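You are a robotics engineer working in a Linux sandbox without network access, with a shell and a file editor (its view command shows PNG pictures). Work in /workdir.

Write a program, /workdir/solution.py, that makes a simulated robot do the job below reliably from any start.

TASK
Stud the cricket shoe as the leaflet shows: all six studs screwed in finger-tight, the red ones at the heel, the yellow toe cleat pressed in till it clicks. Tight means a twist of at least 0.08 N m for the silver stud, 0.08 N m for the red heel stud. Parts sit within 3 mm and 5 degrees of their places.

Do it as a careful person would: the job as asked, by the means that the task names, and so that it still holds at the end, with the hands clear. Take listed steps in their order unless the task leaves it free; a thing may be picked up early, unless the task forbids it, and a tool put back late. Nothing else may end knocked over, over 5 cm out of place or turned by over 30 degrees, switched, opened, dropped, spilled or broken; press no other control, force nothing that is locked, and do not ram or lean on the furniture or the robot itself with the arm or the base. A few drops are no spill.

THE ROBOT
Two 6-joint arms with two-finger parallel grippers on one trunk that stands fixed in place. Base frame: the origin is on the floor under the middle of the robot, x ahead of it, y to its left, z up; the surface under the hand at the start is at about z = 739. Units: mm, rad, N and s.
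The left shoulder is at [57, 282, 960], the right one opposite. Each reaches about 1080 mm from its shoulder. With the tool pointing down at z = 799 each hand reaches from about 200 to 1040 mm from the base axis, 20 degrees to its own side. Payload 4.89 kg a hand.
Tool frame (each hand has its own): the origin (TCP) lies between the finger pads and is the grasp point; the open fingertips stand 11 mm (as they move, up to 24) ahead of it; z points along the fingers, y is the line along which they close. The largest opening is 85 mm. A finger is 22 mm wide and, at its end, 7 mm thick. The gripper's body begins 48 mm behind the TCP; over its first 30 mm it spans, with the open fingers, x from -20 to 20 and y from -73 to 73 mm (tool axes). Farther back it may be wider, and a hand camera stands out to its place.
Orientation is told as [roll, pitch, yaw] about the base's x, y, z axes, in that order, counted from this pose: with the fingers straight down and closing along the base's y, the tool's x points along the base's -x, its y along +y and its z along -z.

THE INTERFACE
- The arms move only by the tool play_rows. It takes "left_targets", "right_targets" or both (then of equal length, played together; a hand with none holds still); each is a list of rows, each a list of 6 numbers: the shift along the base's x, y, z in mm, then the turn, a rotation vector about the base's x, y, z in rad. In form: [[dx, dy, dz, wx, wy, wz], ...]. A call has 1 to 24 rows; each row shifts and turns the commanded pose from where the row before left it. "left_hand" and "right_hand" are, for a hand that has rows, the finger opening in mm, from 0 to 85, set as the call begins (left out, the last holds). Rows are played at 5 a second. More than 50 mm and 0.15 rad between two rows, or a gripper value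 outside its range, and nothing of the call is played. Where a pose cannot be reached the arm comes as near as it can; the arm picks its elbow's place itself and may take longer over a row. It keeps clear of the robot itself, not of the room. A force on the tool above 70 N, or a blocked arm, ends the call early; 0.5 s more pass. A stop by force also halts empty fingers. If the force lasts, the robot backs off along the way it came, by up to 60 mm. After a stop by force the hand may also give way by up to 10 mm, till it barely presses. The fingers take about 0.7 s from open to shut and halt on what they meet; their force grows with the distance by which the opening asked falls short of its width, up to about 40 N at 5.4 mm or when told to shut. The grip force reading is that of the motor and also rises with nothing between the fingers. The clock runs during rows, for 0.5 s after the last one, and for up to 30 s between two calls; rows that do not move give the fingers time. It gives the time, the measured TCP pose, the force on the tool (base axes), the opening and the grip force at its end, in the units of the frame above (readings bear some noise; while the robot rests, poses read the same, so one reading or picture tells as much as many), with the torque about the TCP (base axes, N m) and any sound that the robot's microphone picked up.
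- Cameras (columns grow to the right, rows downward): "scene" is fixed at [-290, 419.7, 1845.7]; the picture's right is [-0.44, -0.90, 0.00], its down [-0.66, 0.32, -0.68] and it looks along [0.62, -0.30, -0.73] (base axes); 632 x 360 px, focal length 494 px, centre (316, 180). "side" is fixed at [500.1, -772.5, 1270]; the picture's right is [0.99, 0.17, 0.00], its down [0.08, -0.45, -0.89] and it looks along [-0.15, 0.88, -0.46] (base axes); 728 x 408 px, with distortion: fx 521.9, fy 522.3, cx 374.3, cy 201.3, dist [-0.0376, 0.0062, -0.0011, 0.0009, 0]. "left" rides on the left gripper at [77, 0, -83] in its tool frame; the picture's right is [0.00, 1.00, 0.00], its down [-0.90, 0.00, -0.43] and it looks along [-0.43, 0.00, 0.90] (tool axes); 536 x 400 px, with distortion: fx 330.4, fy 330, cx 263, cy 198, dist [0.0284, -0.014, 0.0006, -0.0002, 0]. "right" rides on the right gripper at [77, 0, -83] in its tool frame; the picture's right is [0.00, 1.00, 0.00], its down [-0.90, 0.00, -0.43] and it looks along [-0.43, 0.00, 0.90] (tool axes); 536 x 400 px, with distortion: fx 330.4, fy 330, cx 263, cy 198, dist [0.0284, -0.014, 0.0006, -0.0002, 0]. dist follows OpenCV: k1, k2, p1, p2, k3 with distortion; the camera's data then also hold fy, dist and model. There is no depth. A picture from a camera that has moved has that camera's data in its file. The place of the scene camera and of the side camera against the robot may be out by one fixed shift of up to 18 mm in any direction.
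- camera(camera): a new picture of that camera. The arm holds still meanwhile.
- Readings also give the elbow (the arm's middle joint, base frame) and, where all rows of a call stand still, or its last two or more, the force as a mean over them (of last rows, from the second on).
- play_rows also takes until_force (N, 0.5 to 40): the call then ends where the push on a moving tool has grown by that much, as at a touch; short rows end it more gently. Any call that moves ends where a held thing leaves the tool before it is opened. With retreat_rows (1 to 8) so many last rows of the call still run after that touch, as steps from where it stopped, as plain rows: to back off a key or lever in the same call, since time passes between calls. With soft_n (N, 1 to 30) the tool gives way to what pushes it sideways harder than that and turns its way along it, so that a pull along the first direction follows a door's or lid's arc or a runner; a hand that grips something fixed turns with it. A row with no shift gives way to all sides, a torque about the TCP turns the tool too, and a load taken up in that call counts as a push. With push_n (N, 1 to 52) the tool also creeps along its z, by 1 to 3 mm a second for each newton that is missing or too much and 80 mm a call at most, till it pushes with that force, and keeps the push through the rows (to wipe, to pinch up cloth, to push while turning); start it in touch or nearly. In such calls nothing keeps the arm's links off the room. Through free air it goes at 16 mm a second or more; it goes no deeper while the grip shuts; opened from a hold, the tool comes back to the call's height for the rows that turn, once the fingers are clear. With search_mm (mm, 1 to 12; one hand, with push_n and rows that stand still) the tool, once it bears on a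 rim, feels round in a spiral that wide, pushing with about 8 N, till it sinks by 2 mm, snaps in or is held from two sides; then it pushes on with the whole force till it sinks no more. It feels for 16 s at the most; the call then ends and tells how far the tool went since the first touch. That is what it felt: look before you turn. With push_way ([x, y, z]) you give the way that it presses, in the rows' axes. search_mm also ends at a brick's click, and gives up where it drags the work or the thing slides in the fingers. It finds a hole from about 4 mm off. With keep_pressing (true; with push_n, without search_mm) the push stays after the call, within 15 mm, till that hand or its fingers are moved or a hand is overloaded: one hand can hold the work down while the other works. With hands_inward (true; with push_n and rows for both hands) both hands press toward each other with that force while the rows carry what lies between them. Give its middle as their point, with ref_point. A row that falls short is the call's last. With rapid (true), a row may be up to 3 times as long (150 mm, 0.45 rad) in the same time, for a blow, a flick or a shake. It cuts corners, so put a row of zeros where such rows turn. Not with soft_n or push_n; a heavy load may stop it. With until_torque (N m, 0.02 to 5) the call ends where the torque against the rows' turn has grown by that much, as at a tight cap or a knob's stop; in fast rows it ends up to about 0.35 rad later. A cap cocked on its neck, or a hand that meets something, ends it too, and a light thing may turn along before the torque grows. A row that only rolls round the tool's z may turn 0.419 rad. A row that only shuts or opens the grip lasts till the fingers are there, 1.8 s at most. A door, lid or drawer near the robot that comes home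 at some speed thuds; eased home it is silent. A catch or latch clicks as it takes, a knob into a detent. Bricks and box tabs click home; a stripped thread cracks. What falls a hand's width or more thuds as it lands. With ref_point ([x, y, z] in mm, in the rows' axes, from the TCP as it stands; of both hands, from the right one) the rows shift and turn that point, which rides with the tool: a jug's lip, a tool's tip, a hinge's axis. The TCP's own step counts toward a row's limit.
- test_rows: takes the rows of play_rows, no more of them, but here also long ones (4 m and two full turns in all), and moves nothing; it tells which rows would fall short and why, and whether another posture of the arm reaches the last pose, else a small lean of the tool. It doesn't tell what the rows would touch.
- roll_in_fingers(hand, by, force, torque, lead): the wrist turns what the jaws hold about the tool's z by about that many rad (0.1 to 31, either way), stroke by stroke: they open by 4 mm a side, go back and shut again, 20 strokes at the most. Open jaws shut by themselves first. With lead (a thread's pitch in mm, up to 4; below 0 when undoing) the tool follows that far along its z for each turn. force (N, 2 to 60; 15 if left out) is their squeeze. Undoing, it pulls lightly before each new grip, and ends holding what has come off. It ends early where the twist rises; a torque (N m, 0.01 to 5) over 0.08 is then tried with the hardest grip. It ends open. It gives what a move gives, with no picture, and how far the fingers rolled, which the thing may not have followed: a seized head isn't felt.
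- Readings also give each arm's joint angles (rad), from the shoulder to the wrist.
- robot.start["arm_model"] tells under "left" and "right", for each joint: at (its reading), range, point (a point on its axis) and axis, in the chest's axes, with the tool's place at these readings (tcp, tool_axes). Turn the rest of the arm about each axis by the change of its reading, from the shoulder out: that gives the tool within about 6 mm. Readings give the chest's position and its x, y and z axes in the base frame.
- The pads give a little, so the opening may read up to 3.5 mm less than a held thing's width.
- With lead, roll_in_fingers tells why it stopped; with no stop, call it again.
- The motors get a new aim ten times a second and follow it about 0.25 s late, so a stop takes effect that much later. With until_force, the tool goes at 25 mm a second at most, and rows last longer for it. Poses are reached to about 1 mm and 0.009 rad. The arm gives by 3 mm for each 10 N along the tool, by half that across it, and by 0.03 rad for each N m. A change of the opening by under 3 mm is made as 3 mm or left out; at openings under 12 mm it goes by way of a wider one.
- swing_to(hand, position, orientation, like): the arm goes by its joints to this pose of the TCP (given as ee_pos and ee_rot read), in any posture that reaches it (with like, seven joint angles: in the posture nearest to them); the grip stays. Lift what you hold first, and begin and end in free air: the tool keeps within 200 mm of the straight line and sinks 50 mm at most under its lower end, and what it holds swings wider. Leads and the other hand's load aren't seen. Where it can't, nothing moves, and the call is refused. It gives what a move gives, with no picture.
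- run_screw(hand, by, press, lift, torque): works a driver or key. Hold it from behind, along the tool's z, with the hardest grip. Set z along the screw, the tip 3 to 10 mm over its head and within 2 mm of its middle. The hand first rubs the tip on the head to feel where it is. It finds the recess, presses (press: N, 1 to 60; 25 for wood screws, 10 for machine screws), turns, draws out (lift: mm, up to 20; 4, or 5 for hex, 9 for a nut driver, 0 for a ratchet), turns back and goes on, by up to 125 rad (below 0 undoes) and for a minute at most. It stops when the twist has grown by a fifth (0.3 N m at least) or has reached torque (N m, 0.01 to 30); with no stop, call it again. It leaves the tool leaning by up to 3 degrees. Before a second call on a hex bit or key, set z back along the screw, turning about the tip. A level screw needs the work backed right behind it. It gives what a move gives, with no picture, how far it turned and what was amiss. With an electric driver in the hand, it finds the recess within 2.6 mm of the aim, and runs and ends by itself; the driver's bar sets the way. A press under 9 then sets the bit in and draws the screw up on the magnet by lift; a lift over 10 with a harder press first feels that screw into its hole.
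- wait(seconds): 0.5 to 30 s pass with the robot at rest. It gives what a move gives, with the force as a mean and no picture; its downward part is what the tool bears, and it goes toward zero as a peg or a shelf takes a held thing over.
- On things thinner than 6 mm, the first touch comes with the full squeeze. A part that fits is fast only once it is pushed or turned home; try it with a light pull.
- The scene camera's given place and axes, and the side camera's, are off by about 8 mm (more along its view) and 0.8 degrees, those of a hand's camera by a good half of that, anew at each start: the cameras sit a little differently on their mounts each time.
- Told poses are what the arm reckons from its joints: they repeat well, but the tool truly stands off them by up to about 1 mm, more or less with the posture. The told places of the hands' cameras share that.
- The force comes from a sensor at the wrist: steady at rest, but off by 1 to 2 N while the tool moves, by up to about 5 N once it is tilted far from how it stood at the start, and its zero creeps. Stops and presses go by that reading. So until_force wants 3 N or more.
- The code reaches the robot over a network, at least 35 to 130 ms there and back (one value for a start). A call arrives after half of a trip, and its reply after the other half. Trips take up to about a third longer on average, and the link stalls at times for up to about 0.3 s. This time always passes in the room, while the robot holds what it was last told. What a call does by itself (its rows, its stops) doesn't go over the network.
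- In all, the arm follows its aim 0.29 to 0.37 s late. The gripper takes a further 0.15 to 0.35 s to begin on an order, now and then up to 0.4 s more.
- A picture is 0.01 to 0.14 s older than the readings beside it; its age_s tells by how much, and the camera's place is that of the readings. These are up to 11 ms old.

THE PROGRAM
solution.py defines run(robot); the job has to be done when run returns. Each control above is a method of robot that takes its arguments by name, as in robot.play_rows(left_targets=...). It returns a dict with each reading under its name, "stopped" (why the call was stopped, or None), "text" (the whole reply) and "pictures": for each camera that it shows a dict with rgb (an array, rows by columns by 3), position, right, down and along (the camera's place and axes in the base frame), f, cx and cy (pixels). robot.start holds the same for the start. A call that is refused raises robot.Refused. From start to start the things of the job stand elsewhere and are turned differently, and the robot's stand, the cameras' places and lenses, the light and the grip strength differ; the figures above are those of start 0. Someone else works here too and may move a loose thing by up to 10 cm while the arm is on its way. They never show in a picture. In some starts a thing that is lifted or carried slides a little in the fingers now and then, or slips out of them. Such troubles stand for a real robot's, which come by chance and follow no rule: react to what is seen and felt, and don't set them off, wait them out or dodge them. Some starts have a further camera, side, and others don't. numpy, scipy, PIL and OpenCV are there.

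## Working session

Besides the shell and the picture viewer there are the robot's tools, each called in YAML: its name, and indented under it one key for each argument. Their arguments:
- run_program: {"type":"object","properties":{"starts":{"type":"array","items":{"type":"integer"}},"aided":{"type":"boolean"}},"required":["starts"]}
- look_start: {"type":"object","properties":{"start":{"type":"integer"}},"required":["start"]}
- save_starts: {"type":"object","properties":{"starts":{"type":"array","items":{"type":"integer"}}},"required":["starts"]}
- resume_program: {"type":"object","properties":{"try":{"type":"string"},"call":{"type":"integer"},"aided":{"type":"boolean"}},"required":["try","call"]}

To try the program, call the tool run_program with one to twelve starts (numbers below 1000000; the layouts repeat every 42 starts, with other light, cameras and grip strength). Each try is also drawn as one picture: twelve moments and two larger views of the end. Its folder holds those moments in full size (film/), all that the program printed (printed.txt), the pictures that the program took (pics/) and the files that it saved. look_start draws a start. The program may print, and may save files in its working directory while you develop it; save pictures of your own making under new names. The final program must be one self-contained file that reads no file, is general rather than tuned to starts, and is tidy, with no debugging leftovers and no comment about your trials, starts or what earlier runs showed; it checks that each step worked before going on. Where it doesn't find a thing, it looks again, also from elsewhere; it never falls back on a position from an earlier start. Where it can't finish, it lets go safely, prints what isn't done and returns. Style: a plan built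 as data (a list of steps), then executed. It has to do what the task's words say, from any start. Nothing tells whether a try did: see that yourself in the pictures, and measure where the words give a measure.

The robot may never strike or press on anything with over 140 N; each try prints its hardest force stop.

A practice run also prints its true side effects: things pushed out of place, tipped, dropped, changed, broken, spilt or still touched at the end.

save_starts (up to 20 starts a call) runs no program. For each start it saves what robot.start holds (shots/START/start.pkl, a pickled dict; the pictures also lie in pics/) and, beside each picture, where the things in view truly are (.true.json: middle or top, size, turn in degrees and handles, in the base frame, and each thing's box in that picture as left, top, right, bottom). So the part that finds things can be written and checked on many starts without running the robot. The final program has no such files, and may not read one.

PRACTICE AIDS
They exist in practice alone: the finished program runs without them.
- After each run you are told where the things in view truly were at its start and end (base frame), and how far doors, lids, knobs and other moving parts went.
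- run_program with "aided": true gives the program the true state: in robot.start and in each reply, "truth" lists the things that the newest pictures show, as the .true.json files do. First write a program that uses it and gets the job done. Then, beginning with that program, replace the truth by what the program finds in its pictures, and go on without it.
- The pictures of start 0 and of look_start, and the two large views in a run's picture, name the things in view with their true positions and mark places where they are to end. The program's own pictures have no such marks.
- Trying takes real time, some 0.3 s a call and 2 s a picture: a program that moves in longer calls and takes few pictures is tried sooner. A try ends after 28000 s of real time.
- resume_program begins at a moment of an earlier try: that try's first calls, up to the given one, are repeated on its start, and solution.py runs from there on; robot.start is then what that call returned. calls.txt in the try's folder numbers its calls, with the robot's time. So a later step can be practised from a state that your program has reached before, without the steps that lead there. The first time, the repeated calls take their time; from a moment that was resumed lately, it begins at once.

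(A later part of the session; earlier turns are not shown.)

```bash
cd /workdir; cat > /tmp/ls.py <<'E'
import json,pickle,glob,os
for s in range(40):
    d=pickle.load(open(f'shots/{s}/start.pkl','rb'))
    t=json.load(open(f'shots/{s}/pics/000_scene.true.json'))['things']
    o=[]
    for x in t:
        n=x['name']
        if n in('silver stud','red heel stud','yellow toe cleat'):
            o.append(f"{n[0]}({x['centre'][0]:.0f},{x['centre'][1]:.0f},{x['centre'][2]:.0f})t{x['tilt']}")
        elif 'stud block' in n: o.append(f"{n[0]}B({x['centre'][0]:.0f},{x['centre'][1]:.0f})")
        elif 'shoe' in n or 'last' in n: o.append(str(x))
    print(s,len(d['pictures']),' '.join(o))
E
python3 /tmp/ls.py
python3 - <<'E'
from PIL import Image
import os
os.makedirs('/tmp/v',exist_ok=True)
for k in range(2):
    im=Image.new('RGB',(632*3,360*3))
    for i in range(9):
        s=k*9+i
        im.paste(Image.open(f'/workdir/shots/{s}/pics/000_scene.png'),((i%3)*632,(i//3)*360))
    im.save(f'/tmp/v/scenes{k}.png')
E
```

```text
0 4 s(314,106,749)t0 s(422,-49,749)t0 s(331,-182,749)t0 s(449,-242,749)t0 r(434,59,747)t99 r(456,-185,747)t99 y(451,18,746)t90 lB(391,-161)
1 4 s(301,114,755)t0 s(399,-151,755)t0 s(381,-201,755)t0 s(352,-341,755)t0 r(251,58,753)t99 r(359,-289,753)t99 y(254,-32,753)t90 lB(317,-197)
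2 4 s(407,180,749)t0 s(448,-20,749)t0 s(305,-94,749)t0 s(406,-229,749)t0 r(316,96,747)t99 r(420,-115,747)t99 y(404,56,747)t90 lB(378,-109)
3 4 s(435,121,744)t0 s(521,-69,744)t0 s(543,-121,744)t127 s(489,-301,744)t0 r(567,54,742)t99 r(398,-235,742)t99 y(439,57,742)t90 lB(471,-182)
4 4 s(338,259,750)t0 s(287,-21,750)t0 s(270,-74,750)t0 s(401,-141,750)t0 r(381,131,748)t99 r(276,-112,748)t99 y(243,110,747)t90 lB(339,-90) sB(327,140)
5 4 s(729,215,752)t0 s(635,-64,752)t0 s(653,-196,752)t0 s(642,-265,752)t0 r(666,119,750)t99 r(610,-222,750)t99 y(778,43,749)t90
6 4 s(339,219,743)t0 s(296,-16,743)t0 s(413,-98,743)t0 s(311,-238,743)t0 r(304,110,741)t99 r(420,-168,741)t99 y(425,88,740)t90 lB(343,-130)
7 4 s(702,115,755)t0 s(685,-95,755)t0 s(694,-159,755)t0 s(551,-240,755)t0 r(711,-7,754)t113 r(658,-234,753)t99 y(705,-42,752)t90 lB(618,-179) sB(630,51)
8 4 s(720,142,747)t0 s(648,-51,747)t0 s(708,-124,745)t99 s(619,-255,745)t99 r(741,99,745)t99 r(750,-159,745)t99 y(733,1,744)t90
9 4 s(367,136,754)t99 s(334,-137,755)t0 s(299,-187,755)t0 s(324,-298,755)t0 r(375,-41,753)t99 r(436,-239,753)t99 y(310,-93,753)t90 lB(389,-223)
10 4 s(713,105,752)t0 s(671,-99,750)t99 s(555,-89,752)t0 s(606,-263,752)t0 r(632,48,767)t0 r(670,-163,750)t99 y(569,56,749)t90 lB(614,-136)
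11 4 s(368,133,743)t0 s(304,-75,743)t0 s(341,-128,743)t0 s(326,-339,743)t0 r(339,28,741)t99 r(435,-206,741)t99 y(441,3,741)t90
12 4 s(348,102,751)t0 s(390,-124,751)t0 s(260,-180,751)t0 s(420,-295,751)t0 r(387,-16,749)t99 r(329,-297,749)t99 y(374,-87,748)t90
13 4 s(401,214,743)t0 s(472,-27,743)t0 s(358,-77,743)t0 s(308,-117,743)t0 r(347,101,741)t99 r(571,-187,744)t37 y(387,-32,741)t90 lB(524,-179) sB(414,41)
14 4 s(420,139,755)t0 s(372,-44,755)t0 s(297,-155,755)t0 s(405,-295,755)t0 r(433,55,753)t99 r(310,-199,753)t99 y(345,37,752)t90 lB(381,-163)
15 4 s(747,137,740)t0 s(809,-95,740)t0 s(731,-139,752)t0 s(774,-290,740)t0 r(721,36,755)t0 r(653,-221,738)t99 y(709,-6,738)t90 lB(738,-160)
16 4 s(282,209,757)t0 s(260,-65,757)t0 s(373,-131,757)t0 s(253,-233,757)t0 r(303,85,755)t99 r(267,-171,755)t99 y(382,44,755)t90 sB(342,97)
17 4 s(805,123,754)t0 s(808,-54,754)t0 s(775,-114,754)t0 s(653,-248,754)t0 r(680,81,752)t99 r(760,-165,752)t99 y(763,62,751)t90
18 4 s(598,116,752)t0 s(518,-11,750)t99 s(443,-122,752)t0 s(458,-268,752)t0 r(484,143,750)t99 r(563,-162,750)t99 y(497,0,749)t90 lB(501,-130) sB(558,73)
19 4 s(475,79,754)t0 s(310,-72,754)t0 s(373,-226,754)t0 s(477,-223,754)t0 r(330,35,753)t99 r(320,-199,753)t99 y(429,-6,752)t90 lB(408,-249)
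20 4 s(625,153,745)t0 s(590,-88,745)t0 s(602,-125,745)t0 s(621,-287,745)t0 r(607,97,743)t99 r(707,-162,743)t99 y(741,54,743)t90 lB(672,-156)
21 4 s(675,180,748)t99 s(630,-58,749)t0 s(579,-133,749)t0 s(576,-248,749)t0 r(610,59,747)t99 r(620,-160,747)t99 y(630,-18,747)t90 lB(661,-173)
22 4 s(358,114,742)t0 s(360,-28,742)t0 s(482,-128,742)t0 s(448,-224,742)t0 r(347,47,740)t99 r(334,-135,740)t99 y(495,15,740)t90 lB(404,-169)
23 4 s(305,189,744)t0 s(327,-27,743)t99 s(385,-78,757)t0 s(304,-211,744)t0 r(286,132,742)t99 r(310,-136,742)t99 y(429,89,742)t90 lB(381,-100)
24 4 s(378,175,744)t0 s(282,-91,744)t0 s(313,-166,744)t0 s(294,-256,744)t0 r(432,64,742)t99 r(434,-175,742)t99 y(327,-5,742)t90 lB(360,-157)
25 4 s(810,147,754)t0 s(836,-114,754)t0 s(960,-84,754)t0 s(929,-208,754)t0 r(738,-3,752)t99 r(978,-137,752)t99 y(863,60,752)t90
26 4 s(564,173,745)t0 s(667,-30,745)t0 s(664,-157,744)t99 s(552,-192,745)t0 r(585,116,743)t99 r(561,-157,743)t99 y(580,85,743)t90 lB(627,-143) sB(636,98)
27 4 s(447,134,740)t0 s(434,-29,739)t99 s(330,-126,739)t99 s(389,-287,740)t0 r(377,30,738)t99 r(467,-166,738)t99 y(384,-24,738)t90 sB(352,87)
28 4 s(522,144,746)t0 s(508,-84,746)t0 s(485,-137,746)t0 s(511,-285,746)t0 r(623,62,744)t99 r(607,-246,744)t99 y(490,24,743)t90 sB(521,68) lB(602,-157)
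29 4 s(283,287,747)t0 s(300,110,747)t0 s(292,-5,747)t0 s(303,-104,747)t0 r(302,214,745)t99 r(421,-59,745)t99 y(270,156,745)t90 lB(355,-55)
30 4 s(369,152,760)t0 s(319,-96,760)t0 s(384,-148,772)t0 s(357,-301,760)t0 r(381,45,758)t99 r(385,-230,758)t99 y(296,13,757)t90 lB(394,-168)
31 4 s(733,128,742)t0 s(643,-49,742)t0 s(607,-142,742)t0 s(691,-288,742)t0 r(748,92,741)t99 r(715,-236,741)t99 y(664,85,742)t126 sB(668,162)
32 4 s(384,79,750)t0 s(442,-166,750)t0 s(287,-241,749)t99 s(404,-305,750)t0 r(443,-16,748)t99 r(426,-252,748)t99 y(301,-104,748)t90 sB(410,-33)
33 4 s(282,145,754)t0 s(382,-71,754)t0 s(338,-124,767)t0 s(450,-284,754)t0 r(425,90,752)t99 r(294,-147,752)t99 y(397,-14,752)t90 lB(334,-146)
34 4 s(524,62,740)t0 s(595,-71,740)t0 s(530,-92,740)t0 s(579,-276,740)t0 r(643,45,738)t99 r(624,-154,738)t99 y(515,-6,738)t90 lB(566,-133) sB(562,64)
35 4 s(695,140,754)t0 s(717,-139,754)t0 s(682,-155,754)t0 s(710,-243,754)t0 r(675,97,752)t99 r(813,-198,752)t99 y(677,-50,752)t90
36 4 s(455,126,759)t0 s(316,-92,759)t0 s(442,-133,759)t0 s(308,-278,759)t0 r(390,70,757)t99 r(407,-188,757)t99 y(451,40,757)t90 lB(369,-137)
37 4 s(485,159,755)t0 s(559,44,755)t0 s(477,-43,755)t0 s(551,-205,755)t0 r(500,126,753)t99 r(595,-126,753)t99 y(635,78,753)t90 lB(537,-86) sB(559,143)
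38 4 s(353,151,756)t0 s(462,-84,756)t0 s(447,-164,756)t0 s(449,-245,756)t0 r(417,54,754)t99 r(402,-179,754)t99 y(445,0,754)t90 lB(355,-148)
39 4 s(611,145,750)t0 s(489,-107,750)t0 s(609,-138,750)t0 s(645,-248,750)t0 r(617,76,748)t99 r(623,-201,748)t99 y(465,45,747)t90 lB(561,-196) sB(510,66)
```

View /tmp/v/scenes0.png

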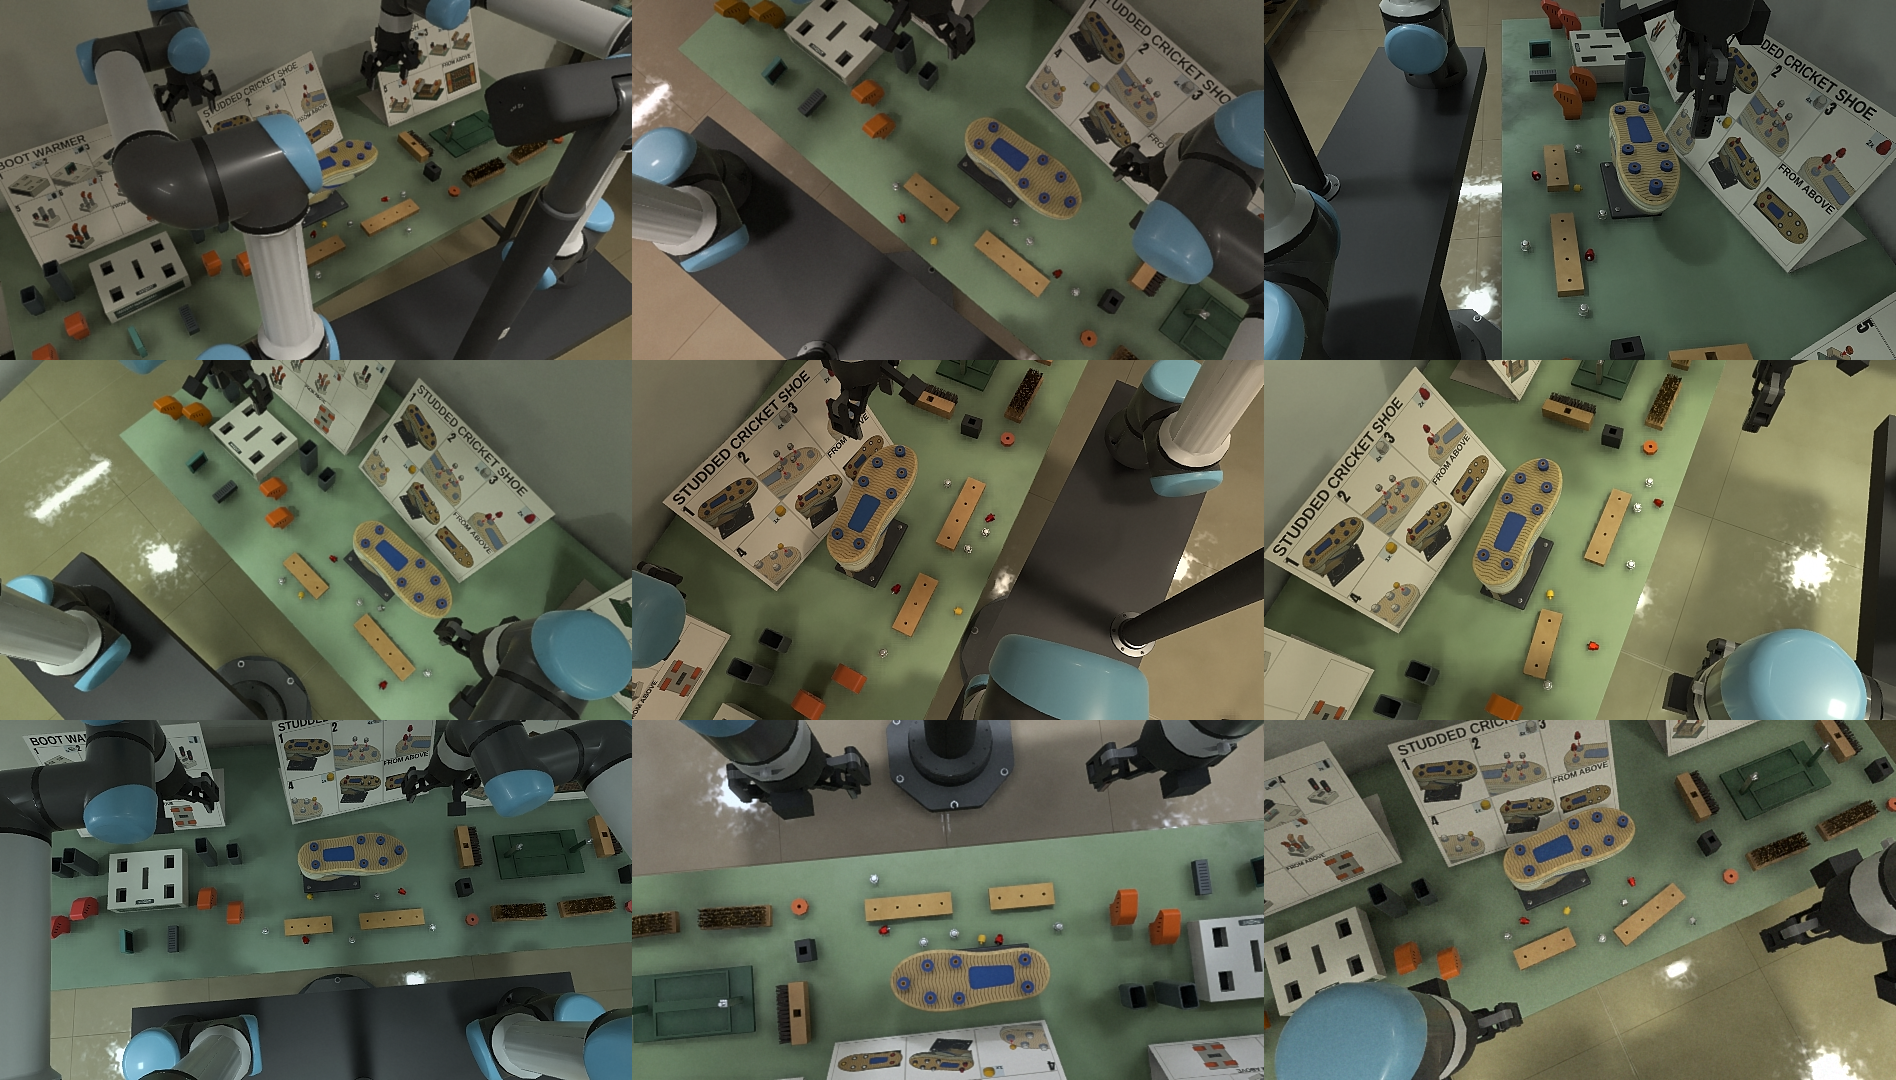

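View /tmp/v/scenes1.png

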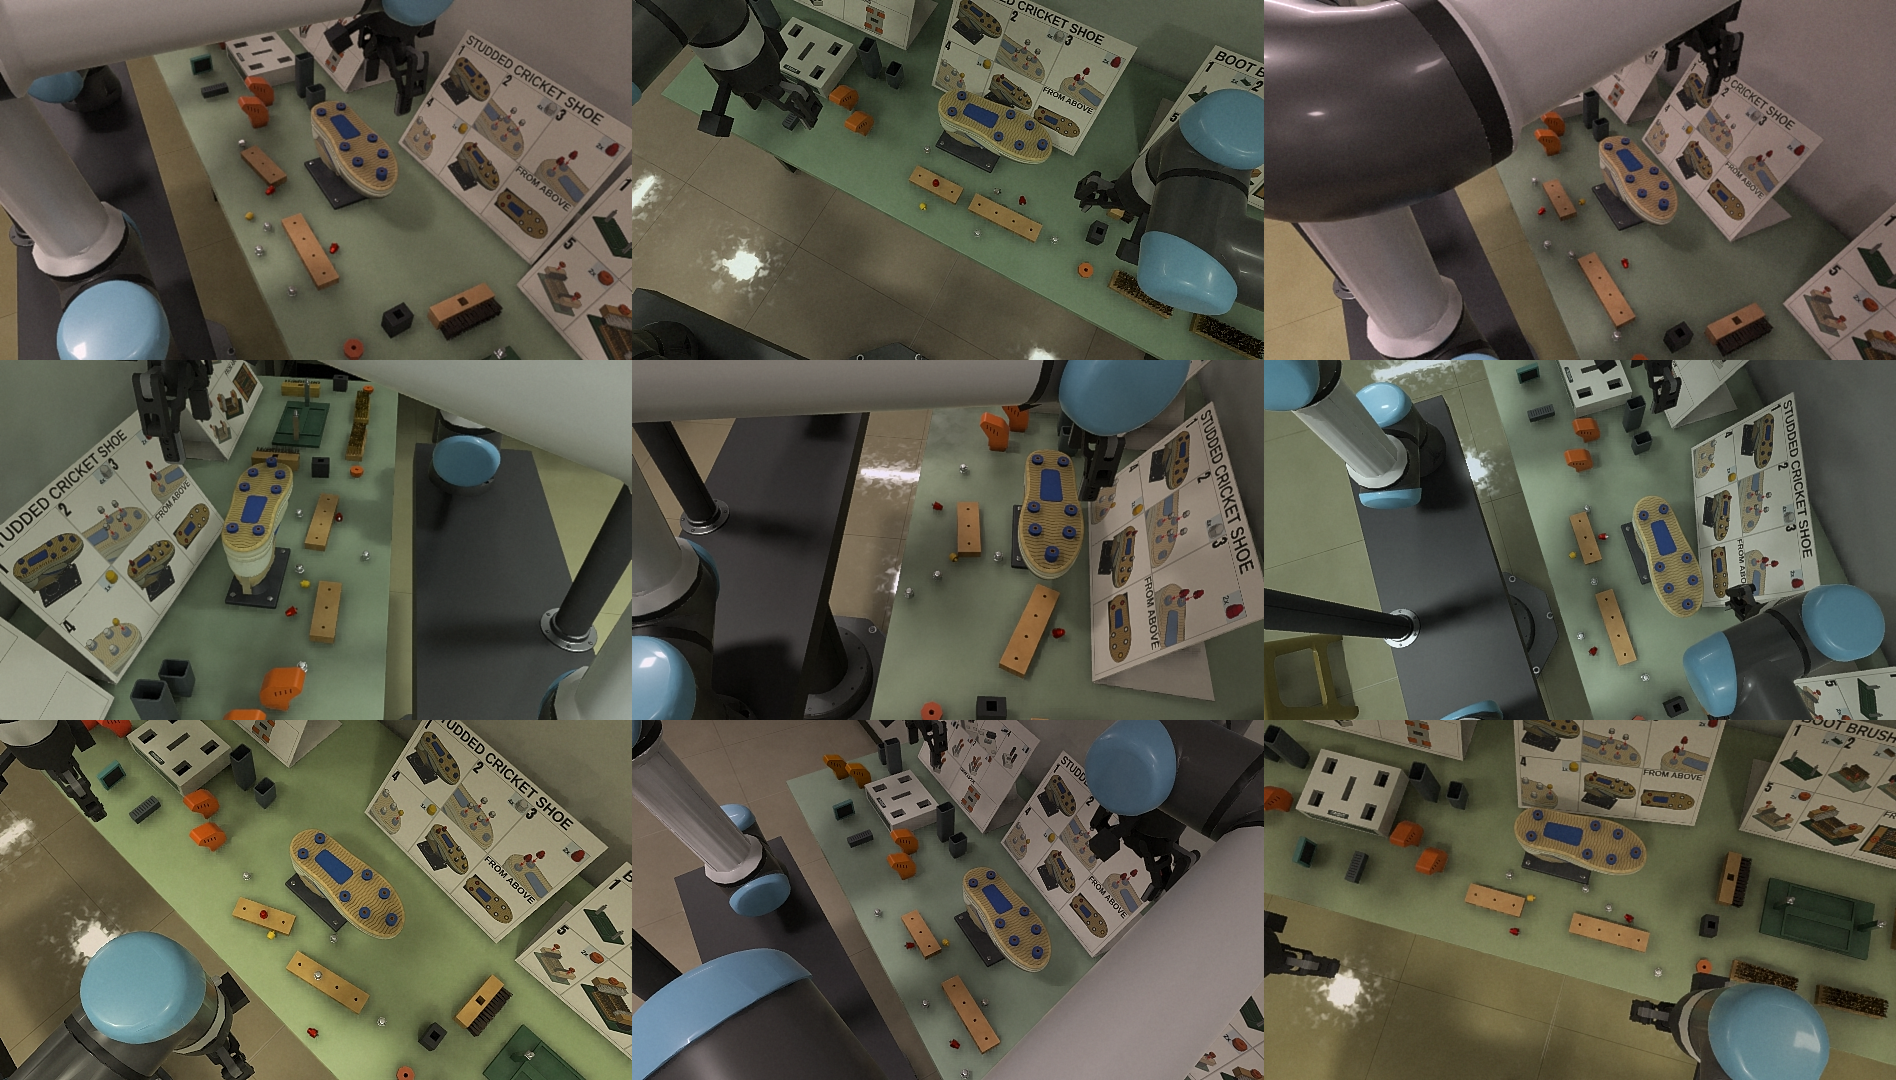

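look_start:
  start: 4

```text
t: 0.0
left_ee_pos: [564.1, 392.0, 1108.1]
left_ee_rot: [0.0, 0.0, 0.0]
left_force: [0.0, 0.0, 0.0]
left_torque: [0.0, 0.0, 0.0]
left_gripper_width: 85.2
left_gripper_force: 0.0
left_joint angles: [-0.213, -0.009, 0.0, 1.669, 1.662, 1.571, -0.213]
left_elbow: [57.9, 412.0, 1384.9]
right_ee_pos: [473.8, -27.5, 1133.3]
right_ee_rot: [0.0, 0.0, 0.0]
right_force: [0.0, 0.0, 0.0]
right_torque: [0.0, 0.0, 0.0]
right_gripper_width: 85.2
right_gripper_force: 0.0
right_joint angles: [0.522, 0.148, 0.0, 1.436, 1.583, 1.571, 0.524]
right_elbow: [110.9, -383.0, 1380.1]
chest position: [-0.0, -0.1, 959.9]
chest axes: [[1.0, 0.0, 0.0], [0.0, 1.0, 0.0], [0.0, 0.0, 1.0]]
pictures: runs/003_start4/pics/000_scene.png, runs/003_start4/pics/000_right.png, runs/003_start4/pics/000_left.png, runs/003_start4/pics/000_side.png
```

```bash
mkdir -p /workdir/dev; cd /workdir; cat > dev/lib0.py <<'E'
import numpy as np, cv2, math, pickle
from scipy.spatial.transform import Rotation as Rot
R0=np.diag([-1.,1,-1])
def rpy2R(r): return Rot.from_euler('xyz',r).as_matrix()@R0
def R2rpy(R): return Rot.from_matrix(R@R0.T).as_euler('xyz')
def rv(v): return Rot.from_rotvec(v).as_matrix()
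class Bot:
    def __init__(s,robot):
        s.r=robot; s.last=robot.start
    def pose(s,h): return np.array(s.last[h+'_ee_pos']),rpy2R(s.last[h+'_ee_rot'])
    def call(s,name,**k):
        o=getattr(s.r,name)(**k)
        if 'left_ee_pos' in o: s.last=o
        return o
    def move(s,h,p,R=None,step=45,turn=0.14,hand=None,**k):
        p0,Rc=s.pose(h)
        if R is None: R=Rc
        d=np.array(p,float)-p0; w=Rot.from_matrix(R@Rc.T).as_rotvec()
        n=max(1,int(np.ceil(max(np.linalg.norm(d)/step,np.linalg.norm(w)/turn))))
        rows=[list(np.r_[d,w]/n)]*n
        while rows:
            a={h+'_targets':rows[:24]}; rows=rows[24:]
            if hand is not None: a[h+'_hand']=hand
            o=s.call('play_rows',**a,**k)
            if o['stopped']: print('stopped',o['stopped']); break
        return o
    def look(s,h,target,dist,R):
        al=R@np.array([-0.43,0,0.903]); c=np.array(target,float)-al*dist
        s.move(h,c-R@np.array([77,0,-83.]),R)
        return s.call('camera',camera=h)
E
cat dev/lib0.py > solution.py; cat >> solution.py <<'E'
def run(robot):
    b=Bot(robot)
    print(robot.start.get('truth'))
    print([x for x in dir(robot)])
    o=b.move('right',[480,-100,1100],rpy2R([0,0,0]))
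    print(o['text']); print(o.keys(), o['pictures'].keys())
    o=b.look('right',[760,27,900],400,rpy2R([0,-0.5,0.3]))
    print(o['text']); print(o.keys(), o['pictures'].keys()); print(o.get('truth'))
    o=b.look('right',[760,100,950],300,rpy2R([0,-0.5,0.3]))
    o=b.look('right',[800,-60,950],300,rpy2R([0,-0.5,0.3]))
    b.move('right',[480,-50,1100],rpy2R([0,0,0]))
    o=b.look('right',[540,-40,860],280,rpy2R([0,0.44,0]))
    print(o.get('truth'))
    o=b.look('right',[400,-40,740],450,rpy2R([0,0.44,0]))
    b.move('right',[422,-49,1000],rpy2R([0,0,0]))
    for p in ([422,-49],[451,18],[434,59],[456,-185]):
        b.move('right',[p[0]-10,p[1],790],rpy2R([0,0,0]),hand=50)
        o=b.call('camera',camera='right')
    b.move('right',[330,-185,800],rpy2R([0,0,0]),hand=50)
    b.move('right',[331,-182,765],rpy2R([0,0,0]),hand=50)
    o=b.call('camera',camera='right')
    o=b.call('camera',camera='side')
E
```

```text
(no output)
```

run_program:
  starts: [0]
  aided: true

```text
start 0: the program ran to its end; ended at 23 s after 25 calls; force stops 1, the hardest at 70 N; side effects: none; picture: runs/004_start0/film.png
truly, at the start (base frame, mm): silver stud middle [314.0, 106.0, 749.0], turned 20.0 degrees; silver stud middle [422.0, -49.0, 749.0], turned -107.0 degrees; silver stud middle [331.0, -182.0, 749.0], turned -40.0 degrees; silver stud middle [449.0, -242.0, 749.0], turned 22.0 degrees; red heel stud middle [434.0, 59.0, 747.0], turned -39.0 degrees; red heel stud middle [456.0, -185.0, 747.0], turned 73.0 degrees; yellow toe cleat middle [451.0, 18.0, 746.0], turned -40.0 degrees; long air duct middle [565.0, 345.0, 799.0], turned -82.0 degrees; short air duct middle [571.0, 275.0, 772.0], turned -82.0 degrees; orange nozzle middle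 [438.0, 340.0, 783.0], turned -87.0 degrees; boot warmer leaflet middle [749.0, 531.0, 872.0], turned -85.0 degrees; stud leaflet middle [770.0, 27.0, 872.0], turned -72.0 degrees; orange nozzle middle [399.0, 261.0, 783.0], turned -87.0 degrees; long stud block middle [391.0, -161.0, 748.0], turned -85.0 degrees; black riser middle [478.0, -365.0, 760.0], turned -81.0 degrees; dark side brush middle [601.0, -390.0, 755.0], turned -85.0 degrees
truly, at the end (base frame, mm): silver stud middle [314.0, 106.0, 749.0], turned 20.0 degrees; silver stud middle [422.0, -49.0, 749.0], turned -107.0 degrees; silver stud middle [331.0, -182.0, 749.0], turned -40.0 degrees; silver stud middle [449.0, -242.0, 749.0], turned 22.0 degrees; red heel stud middle [434.0, 59.0, 747.0], turned -39.0 degrees; red heel stud middle [456.0, -185.0, 747.0], turned 73.0 degrees; yellow toe cleat middle [451.0, 18.0, 746.0], turned -40.0 degrees; long stud block middle [391.0, -161.0, 748.0], turned -85.0 degrees; black riser middle [478.0, -365.0, 760.0], turned -81.0 degrees; short stud block middle [372.0, 68.0, 748.0], turned -85.0 degrees; long air duct middle [565.0, 345.0, 799.0], turned -82.0 degrees; short air duct middle [571.0, 275.0, 772.0], turned -82.0 degrees; flat tread brush middle [410.0, -511.0, 759.0], turned -87.0 degrees; dark side brush middle [601.0, -390.0, 755.0], turned -85.0 degrees; orange nozzle middle [438.0, 340.0, 783.0], turned -87.0 degrees; boot warmer leaflet middle [749.0, 531.0, 872.0], turned -85.0 degrees
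: [739.0, 795.0]}]
[{'name': 'silver stud', 'centre': [314.0, 106.0, 749.0], 'size': [18.0, 18.0, 20.0], 'yaw': 20.0, 'tilt': 0, 'foot_top_z': [739.0, 758.0]}, {'name': 'silver stud', 'centre': [422.0, -49.0, 749.0], 'size': [18.0, 18.0, 20.0], 'yaw': -107.0, 'tilt': 0, 'foot_top_z': [739.0, 758.0]}, {'name': 'silver stud', 'centre': [331.0, -182.0, 749.0], 'size': [18.0, 18.0, 20.0], 'yaw': -40.0, 'tilt': 0, 'foot_top_z': [739.0, 758.0]}, {'name': 'silver stud', 'centre': [449.0, -242.0, 749.0], 'size': [18.0, 18.0, 20.0], 'yaw': 22.0, 'tilt': 0, 'foot_top_z': [739.0, 758.0]}, {'name': 'red heel stud', 'centre': [434.0, 59.0, 747.0], 'size': [18.0, 18.0, 24.0], 'yaw': -39.0, 'tilt': 99, 'foot_top_z': [736.0, 757.0]}, {'name': 'red heel stud', 'centre': [456.0, -185.0, 747.0], 'size': [18.0, 18.0, 24.0], 'yaw': 73.0, 'tilt': 99, 'foot_top_z': [736.0, 757.0]}, {'name': 'yellow toe cleat', 'centre': [451.0, 18.0, 746.0], 'size': [15.0, 15.0, 18.0], 'yaw': -40.0, 'tilt': 90, 'foot_top_z': [739.0, 754.0]}, {'name': 'stud leaflet', 'centre': [770.0, 27.0, 872.0], 'size': [420.0, 193.0, 265.0], 'yaw': -72.0, 'tilt': 0, 'foot_top_z': [739.0, 1004.0]}, {'name': 'long air duct', 'centre': [565.0, 345.0, 799.0], 'size': [33.0, 45.0, 121.0], 'yaw': -82.0, 'tilt': 0, 'foot_top_z': [739.0, 860.0]}, {'name': 'short air duct', 'centre': [571.0, 275.0, 772.0], 'size': [33.0, 45.0, 66.0], 'yaw': -82.0, 'tilt': 0, 'foot_top_z': [739.0, 805.0]}, {'name': 'long stud block', 'centre': [391.0, -161.0, 748.0], 'size': [175.0, 44.0, 18.0], 'yaw': -85.0, 'tilt': 0, 'foot_top_z': [739.0, 757.0]}, {'name': 'short stud block', 'centre': [372.0, 68.0, 748.0], 'size': [130.0, 44.0, 18.0], 'yaw': -85.0, 'tilt': 0, 'foot_top_z': [739.0, 757.0]}, {'name': 'orange nozzle', 'centre': [438.0, 340.0, 783.0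], 'size': [33.0, 68.0, 88.0], 'yaw': -87.0, 'tilt': 0, 'foot_top_z': [739.0, 827.0]}, {'name': 'boot warmer leaflet', 'centre': [749.0, 531.0, 872.0], 'size': [420.0, 193.0, 265.0], 'yaw': -85.0, 'tilt': 0, 'foot_top_z': [739.0, 1004.0]}, {'name': 'orange nozzle', 'centre': [399.0, 261.0, 783.0], 'size': [33.0, 68.0, 88.0], 'yaw': -87.0, 'tilt': 0, 'foot_top_z': [739.0, 827.0]}, {'name': 'boot warmer base', 'centre': [496.0, 510.0, 767.0], 'size': [200.0, 156.0, 56.0], 'yaw': -85.0, 'tilt': 0, 'foot_top_z': [739.0, 795.0]}]
stopped stopped in row 5 (right hand): the force on the tool passed its limit at 70 N (the readings are from after the stop); the commanded pose is now the measured one
```

```bash
cd /workdir; ls -R runs/004_start0; cat runs/004_start0/calls.txt | cut -c1-250; cut -c1-400 runs/004_start0/printed.txt
```

```text
runs/004_start0:
calls.txt
film
film.png
pics
printed.txt
solution.py

runs/004_start0/film:
00_0s.png
01_0s.png
02_5s.png
03_5s.png
04_10s.png
05_10s.png
06_16s.png
07_16s.png
08_22s.png
09_22s.png
10_23s.png
11_23s.png

runs/004_start0/pics:
000_left.json
000_left.png
000_right.json
000_right.png
000_scene.json
000_scene.png
000_side.json
000_side.png
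003_right.json
003_right.png
005_right.json
005_right.png
008_right.json
008_right.png
012_right.json
012_right.png
014_right.json
014_right.png
018_right.json
018_right.png
020_right.json
020_right.png
022_right.json
022_right.png
024_right.json
024_right.png
028_right.json
028_right.png
029_side.json
029_side.png
1 1.4 s play_rows
2 3.4 s play_rows
3 3.5 s camera
4 4.9 s play_rows
5 5.1 s camera
6 6.7 s play_rows
7 6.8 s camera
8 8.6 s play_rows
9 10.2 s play_rows
10 10.4 s camera
11 12.0 s play_rows
12 12.1 s camera
13 13.7 s play_rows
14 15.5 s play_rows
15 15.7 s camera
16 16.9 s play_rows
17 17.0 s camera
18 18.2 s play_rows
19 18.4 s camera
20 19.9 s play_rows
21 20.0 s camera
22 21.8 s play_rows
23 22.8 s play_rows
24 22.9 s camera
25 23.1 s camera
[{'name': 'silver stud', 'centre': [314.0, 106.0, 749.0], 'size': [18.0, 18.0, 20.0], 'yaw': 20.0, 'tilt': 0, 'foot_top_z': [739.0, 758.0]}, {'name': 'silver stud', 'centre': [422.0, -49.0, 749.0], 'size': [18.0, 18.0, 20.0], 'yaw': -107.0, 'tilt': 0, 'foot_top_z': [739.0, 758.0]}, {'name': 'silver stud', 'centre': [331.0, -182.0, 749.0], 'size': [18.0, 18.0, 20.0], 'yaw': -40.0, 'tilt': 0, 'foot_
['Refused', '__class__', '__copy__', '__deepcopy__', '__delattr__', '__dict__', '__dir__', '__doc__', '__eq__', '__firstlineno__', '__format__', '__ge__', '__getattr__', '__getattribute__', '__getstate__', '__gt__', '__hash__', '__init__', '__init_subclass__', '__le__', '__lt__', '__module__', '__ne__', '__new__', '__reduce__', '__reduce_ex__', '__repr__', '__setattr__', '__sizeof__', '__static_at
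t: 1.4
left_ee_pos: [642.7, 275.2, 1096.1]
left_ee_rot: [0.002, 0.002, 0.0]
left_force: [-0.1, -0.1, 0.2]
left_torque: [0.02, -0.03, 0.0]
left_gripper_width: 85.3
left_gripper_force: 0.0
left_joint angles: [0.019, 0.227, 0.0, 1.436, 1.662, 1.573, 0.019]
left_elbow: [154.8, 411.0, 1374.0]
right_ee_pos: [479.5, -99.8, 1099.9]
right_ee_rot: [-0.004, 0.0, 0.0]
right_force: [0.6, 0.1, 0.0]
right_torque: [-0.01, 0.1, 0.0]
right_gripper_width: 85.3
right_gripper_force: 0.0
right_joint angles: [0.396, 0.051, 0.0, 1.63, 1.679, 1.574, 0.398]
right_elbow: [77.1, -405.1, 1384.1]
right joints allow a turn about the tool's z of: [2.618, -3.316]
chest position: [-0.1, 0.0, 960.0]
chest axes: [[1.0, 0.0, 0.0], [0.0, 1.0, 0.0], [0.0, 0.0, 1.0]]
dict_keys(['stopped', 'text', 't', 'left_ee_pos', 'left_ee_rot', 'left_force', 'left_torque', 'left_gripper_width', 'left_gripper_force', 'left_joint angles', 'left_elbow', 'right_ee_pos', 'right_ee_rot', 'right_force', 'right_torque', 'right_gripper_width', 'right_gripper_force', 'right_joint angles', 'right_elbow', "right joints allow a turn about the tool's z of", 'chest position', 'chest axes'
taken
dict_keys(['stopped', 'text', 'taken', 'truth', 'pictures']) dict_keys(['right'])
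[{'name': 'silver stud', 'centre': [314.0, 106.0, 749.0], 'size': [18.0, 18.0, 20.0], 'yaw': 20.0, 'tilt': 0, 'foot_top_z': [739.0, 758.0]}, {'name': 'silver stud', 'centre': [422.0, -49.0, 749.0], 'size': [18.0, 18.0, 20.0], 'yaw': -107.0, 'tilt': 0, 'foot_top_z': [739.0, 758.0]}, {'name': 'silver stud', 'centre': [331.0, -182.0, 749.0], 'size': [18.0, 18.0, 20.0], 'yaw': -40.0, 'tilt': 0, 'foot_
[{'name': 'silver stud', 'centre': [314.0, 106.0, 749.0], 'size': [18.0, 18.0, 20.0], 'yaw': 20.0, 'tilt': 0, 'foot_top_z': [739.0, 758.0]}, {'name': 'silver stud', 'centre': [422.0, -49.0, 749.0], 'size': [18.0, 18.0, 20.0], 'yaw': -107.0, 'tilt': 0, 'foot_top_z': [739.0, 758.0]}, {'name': 'silver stud', 'centre': [331.0, -182.0, 749.0], 'size': [18.0, 18.0, 20.0], 'yaw': -40.0, 'tilt': 0, 'foot_
stopped stopped in row 5 (right hand): the force on the tool passed its limit at 70 N (the readings are from after the stop); the commanded pose is now the measured one
```

View /workdir/runs/004_start0/film.png

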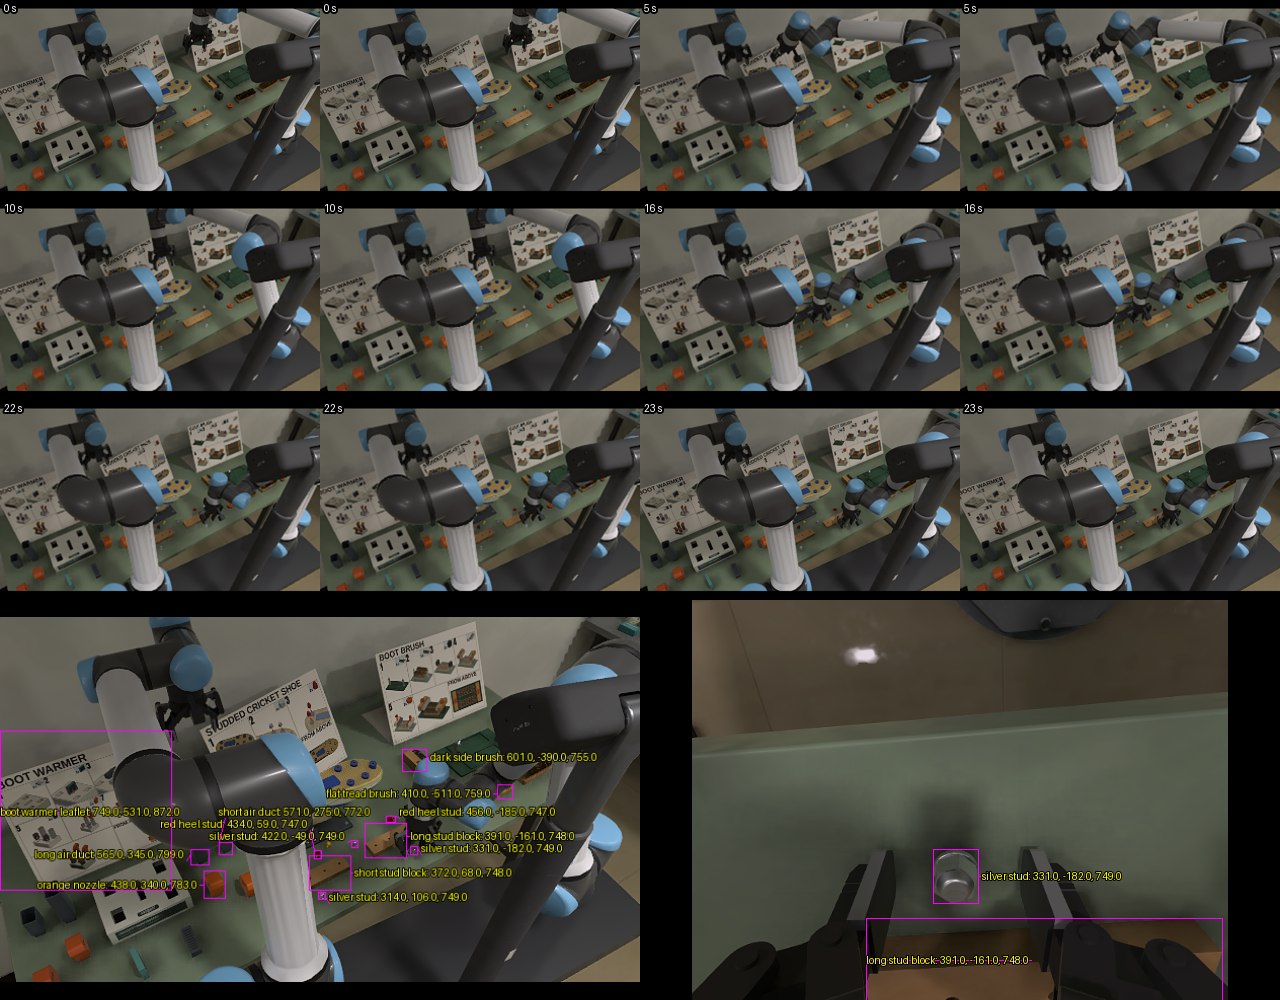

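```bash
cd /workdir; cat > dev/mont.py <<'E'
import sys
from PIL import Image, ImageDraw
import argparse
ap=argparse.ArgumentParser(); ap.add_argument('out'); ap.add_argument('files',nargs='+'); ap.add_argument('-c',type=int,default=3); ap.add_argument('-s',type=float,default=1); ap.add_argument('-r',action='store_true'); ap.add_argument('--crop',default=None)
a=ap.parse_args()
ims=[]
for f in a.files:
    im=Image.open(f).convert('RGB')
    if a.crop: im=im.crop(eval(a.crop))
    if a.r: im=im.rotate(180)
    im=im.resize((int(im.width*a.s),int(im.height*a.s)),Image.LANCZOS)
    ImageDraw.Draw(im).text((2,2),f.replace('runs/','').replace('pics/','')[-30:],fill=(255,255,0))
    ims.append(im)
w=max(i.width for i in ims);h=max(i.height for i in ims)
c=min(a.c,len(ims))
o=Image.new('RGB',(w*c,h*((len(ims)+c-1)//c)))
for i,im in enumerate(ims): o.paste(im,((i%c)*w,(i//c)*h))
o.save(a.out)
E
P=runs/004_start0/pics; python3 dev/mont.py /tmp/v/a.png $P/003_right.png $P/005_right.png $P/008_right.png $P/012_right.png -c 2 -s 1.7 -r;  python3 dev/mont.py /tmp/v/b.png $P/014_right.png $P/018_right.png $P/020_right.png $P/022_right.png $P/024_right.png $P/028_right.png -c 3 -s 1.2; cat $P/018_right.json $P/020_right.json $P/022_right.json $P/024_right.json
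```

```text
{"position": [334.8, -48.9, 872.0], "right": [0.0018, 1.0, -0.0031], "down": [0.9038, -0.0003, 0.4279], "along": [0.4279, -0.0036, -0.9038], "f": 330.4, "cx": 263.0, "cy": 198.0, "fy": 330.0, "dist": [0.0284, -0.014, 0.0006, -0.0002, 0], "model": "radial", "age_s": 0.037}{"position": [349.9, 9.7, 866.4], "right": [0.0227, 0.9983, 0.0542], "down": [0.8729, -0.0462, 0.4857], "along": [0.4873, 0.0364, -0.8725], "f": 330.4, "cx": 263.0, "cy": 198.0, "fy": 330.0, "dist": [0.0284, -0.014, 0.0006, -0.0002, 0], "model": "radial", "age_s": 0.03}{"position": [348.0, 64.4, 874.8], "right": [0.0237, 0.9997, -0.0092], "down": [0.8945, -0.0171, 0.4466], "along": [0.4463, -0.0188, -0.8946], "f": 330.4, "cx": 263.0, "cy": 198.0, "fy": 330.0, "dist": [0.0284, -0.014, 0.0006, -0.0002, 0], "model": "radial", "age_s": 0.047}{"position": [350.1, -21.5, 871.0], "right": [-0.0619, 0.9934, -0.0964], "down": [0.8754, 0.1005, 0.4729], "along": [0.4795, -0.0551, -0.8758], "f": 330.4, "cx": 263.0, "cy": 198.0, "fy": 330.0, "dist": [0.0284, -0.014, 0.0006, -0.0002, 0], "model": "radial", "age_s": 0.043}
```

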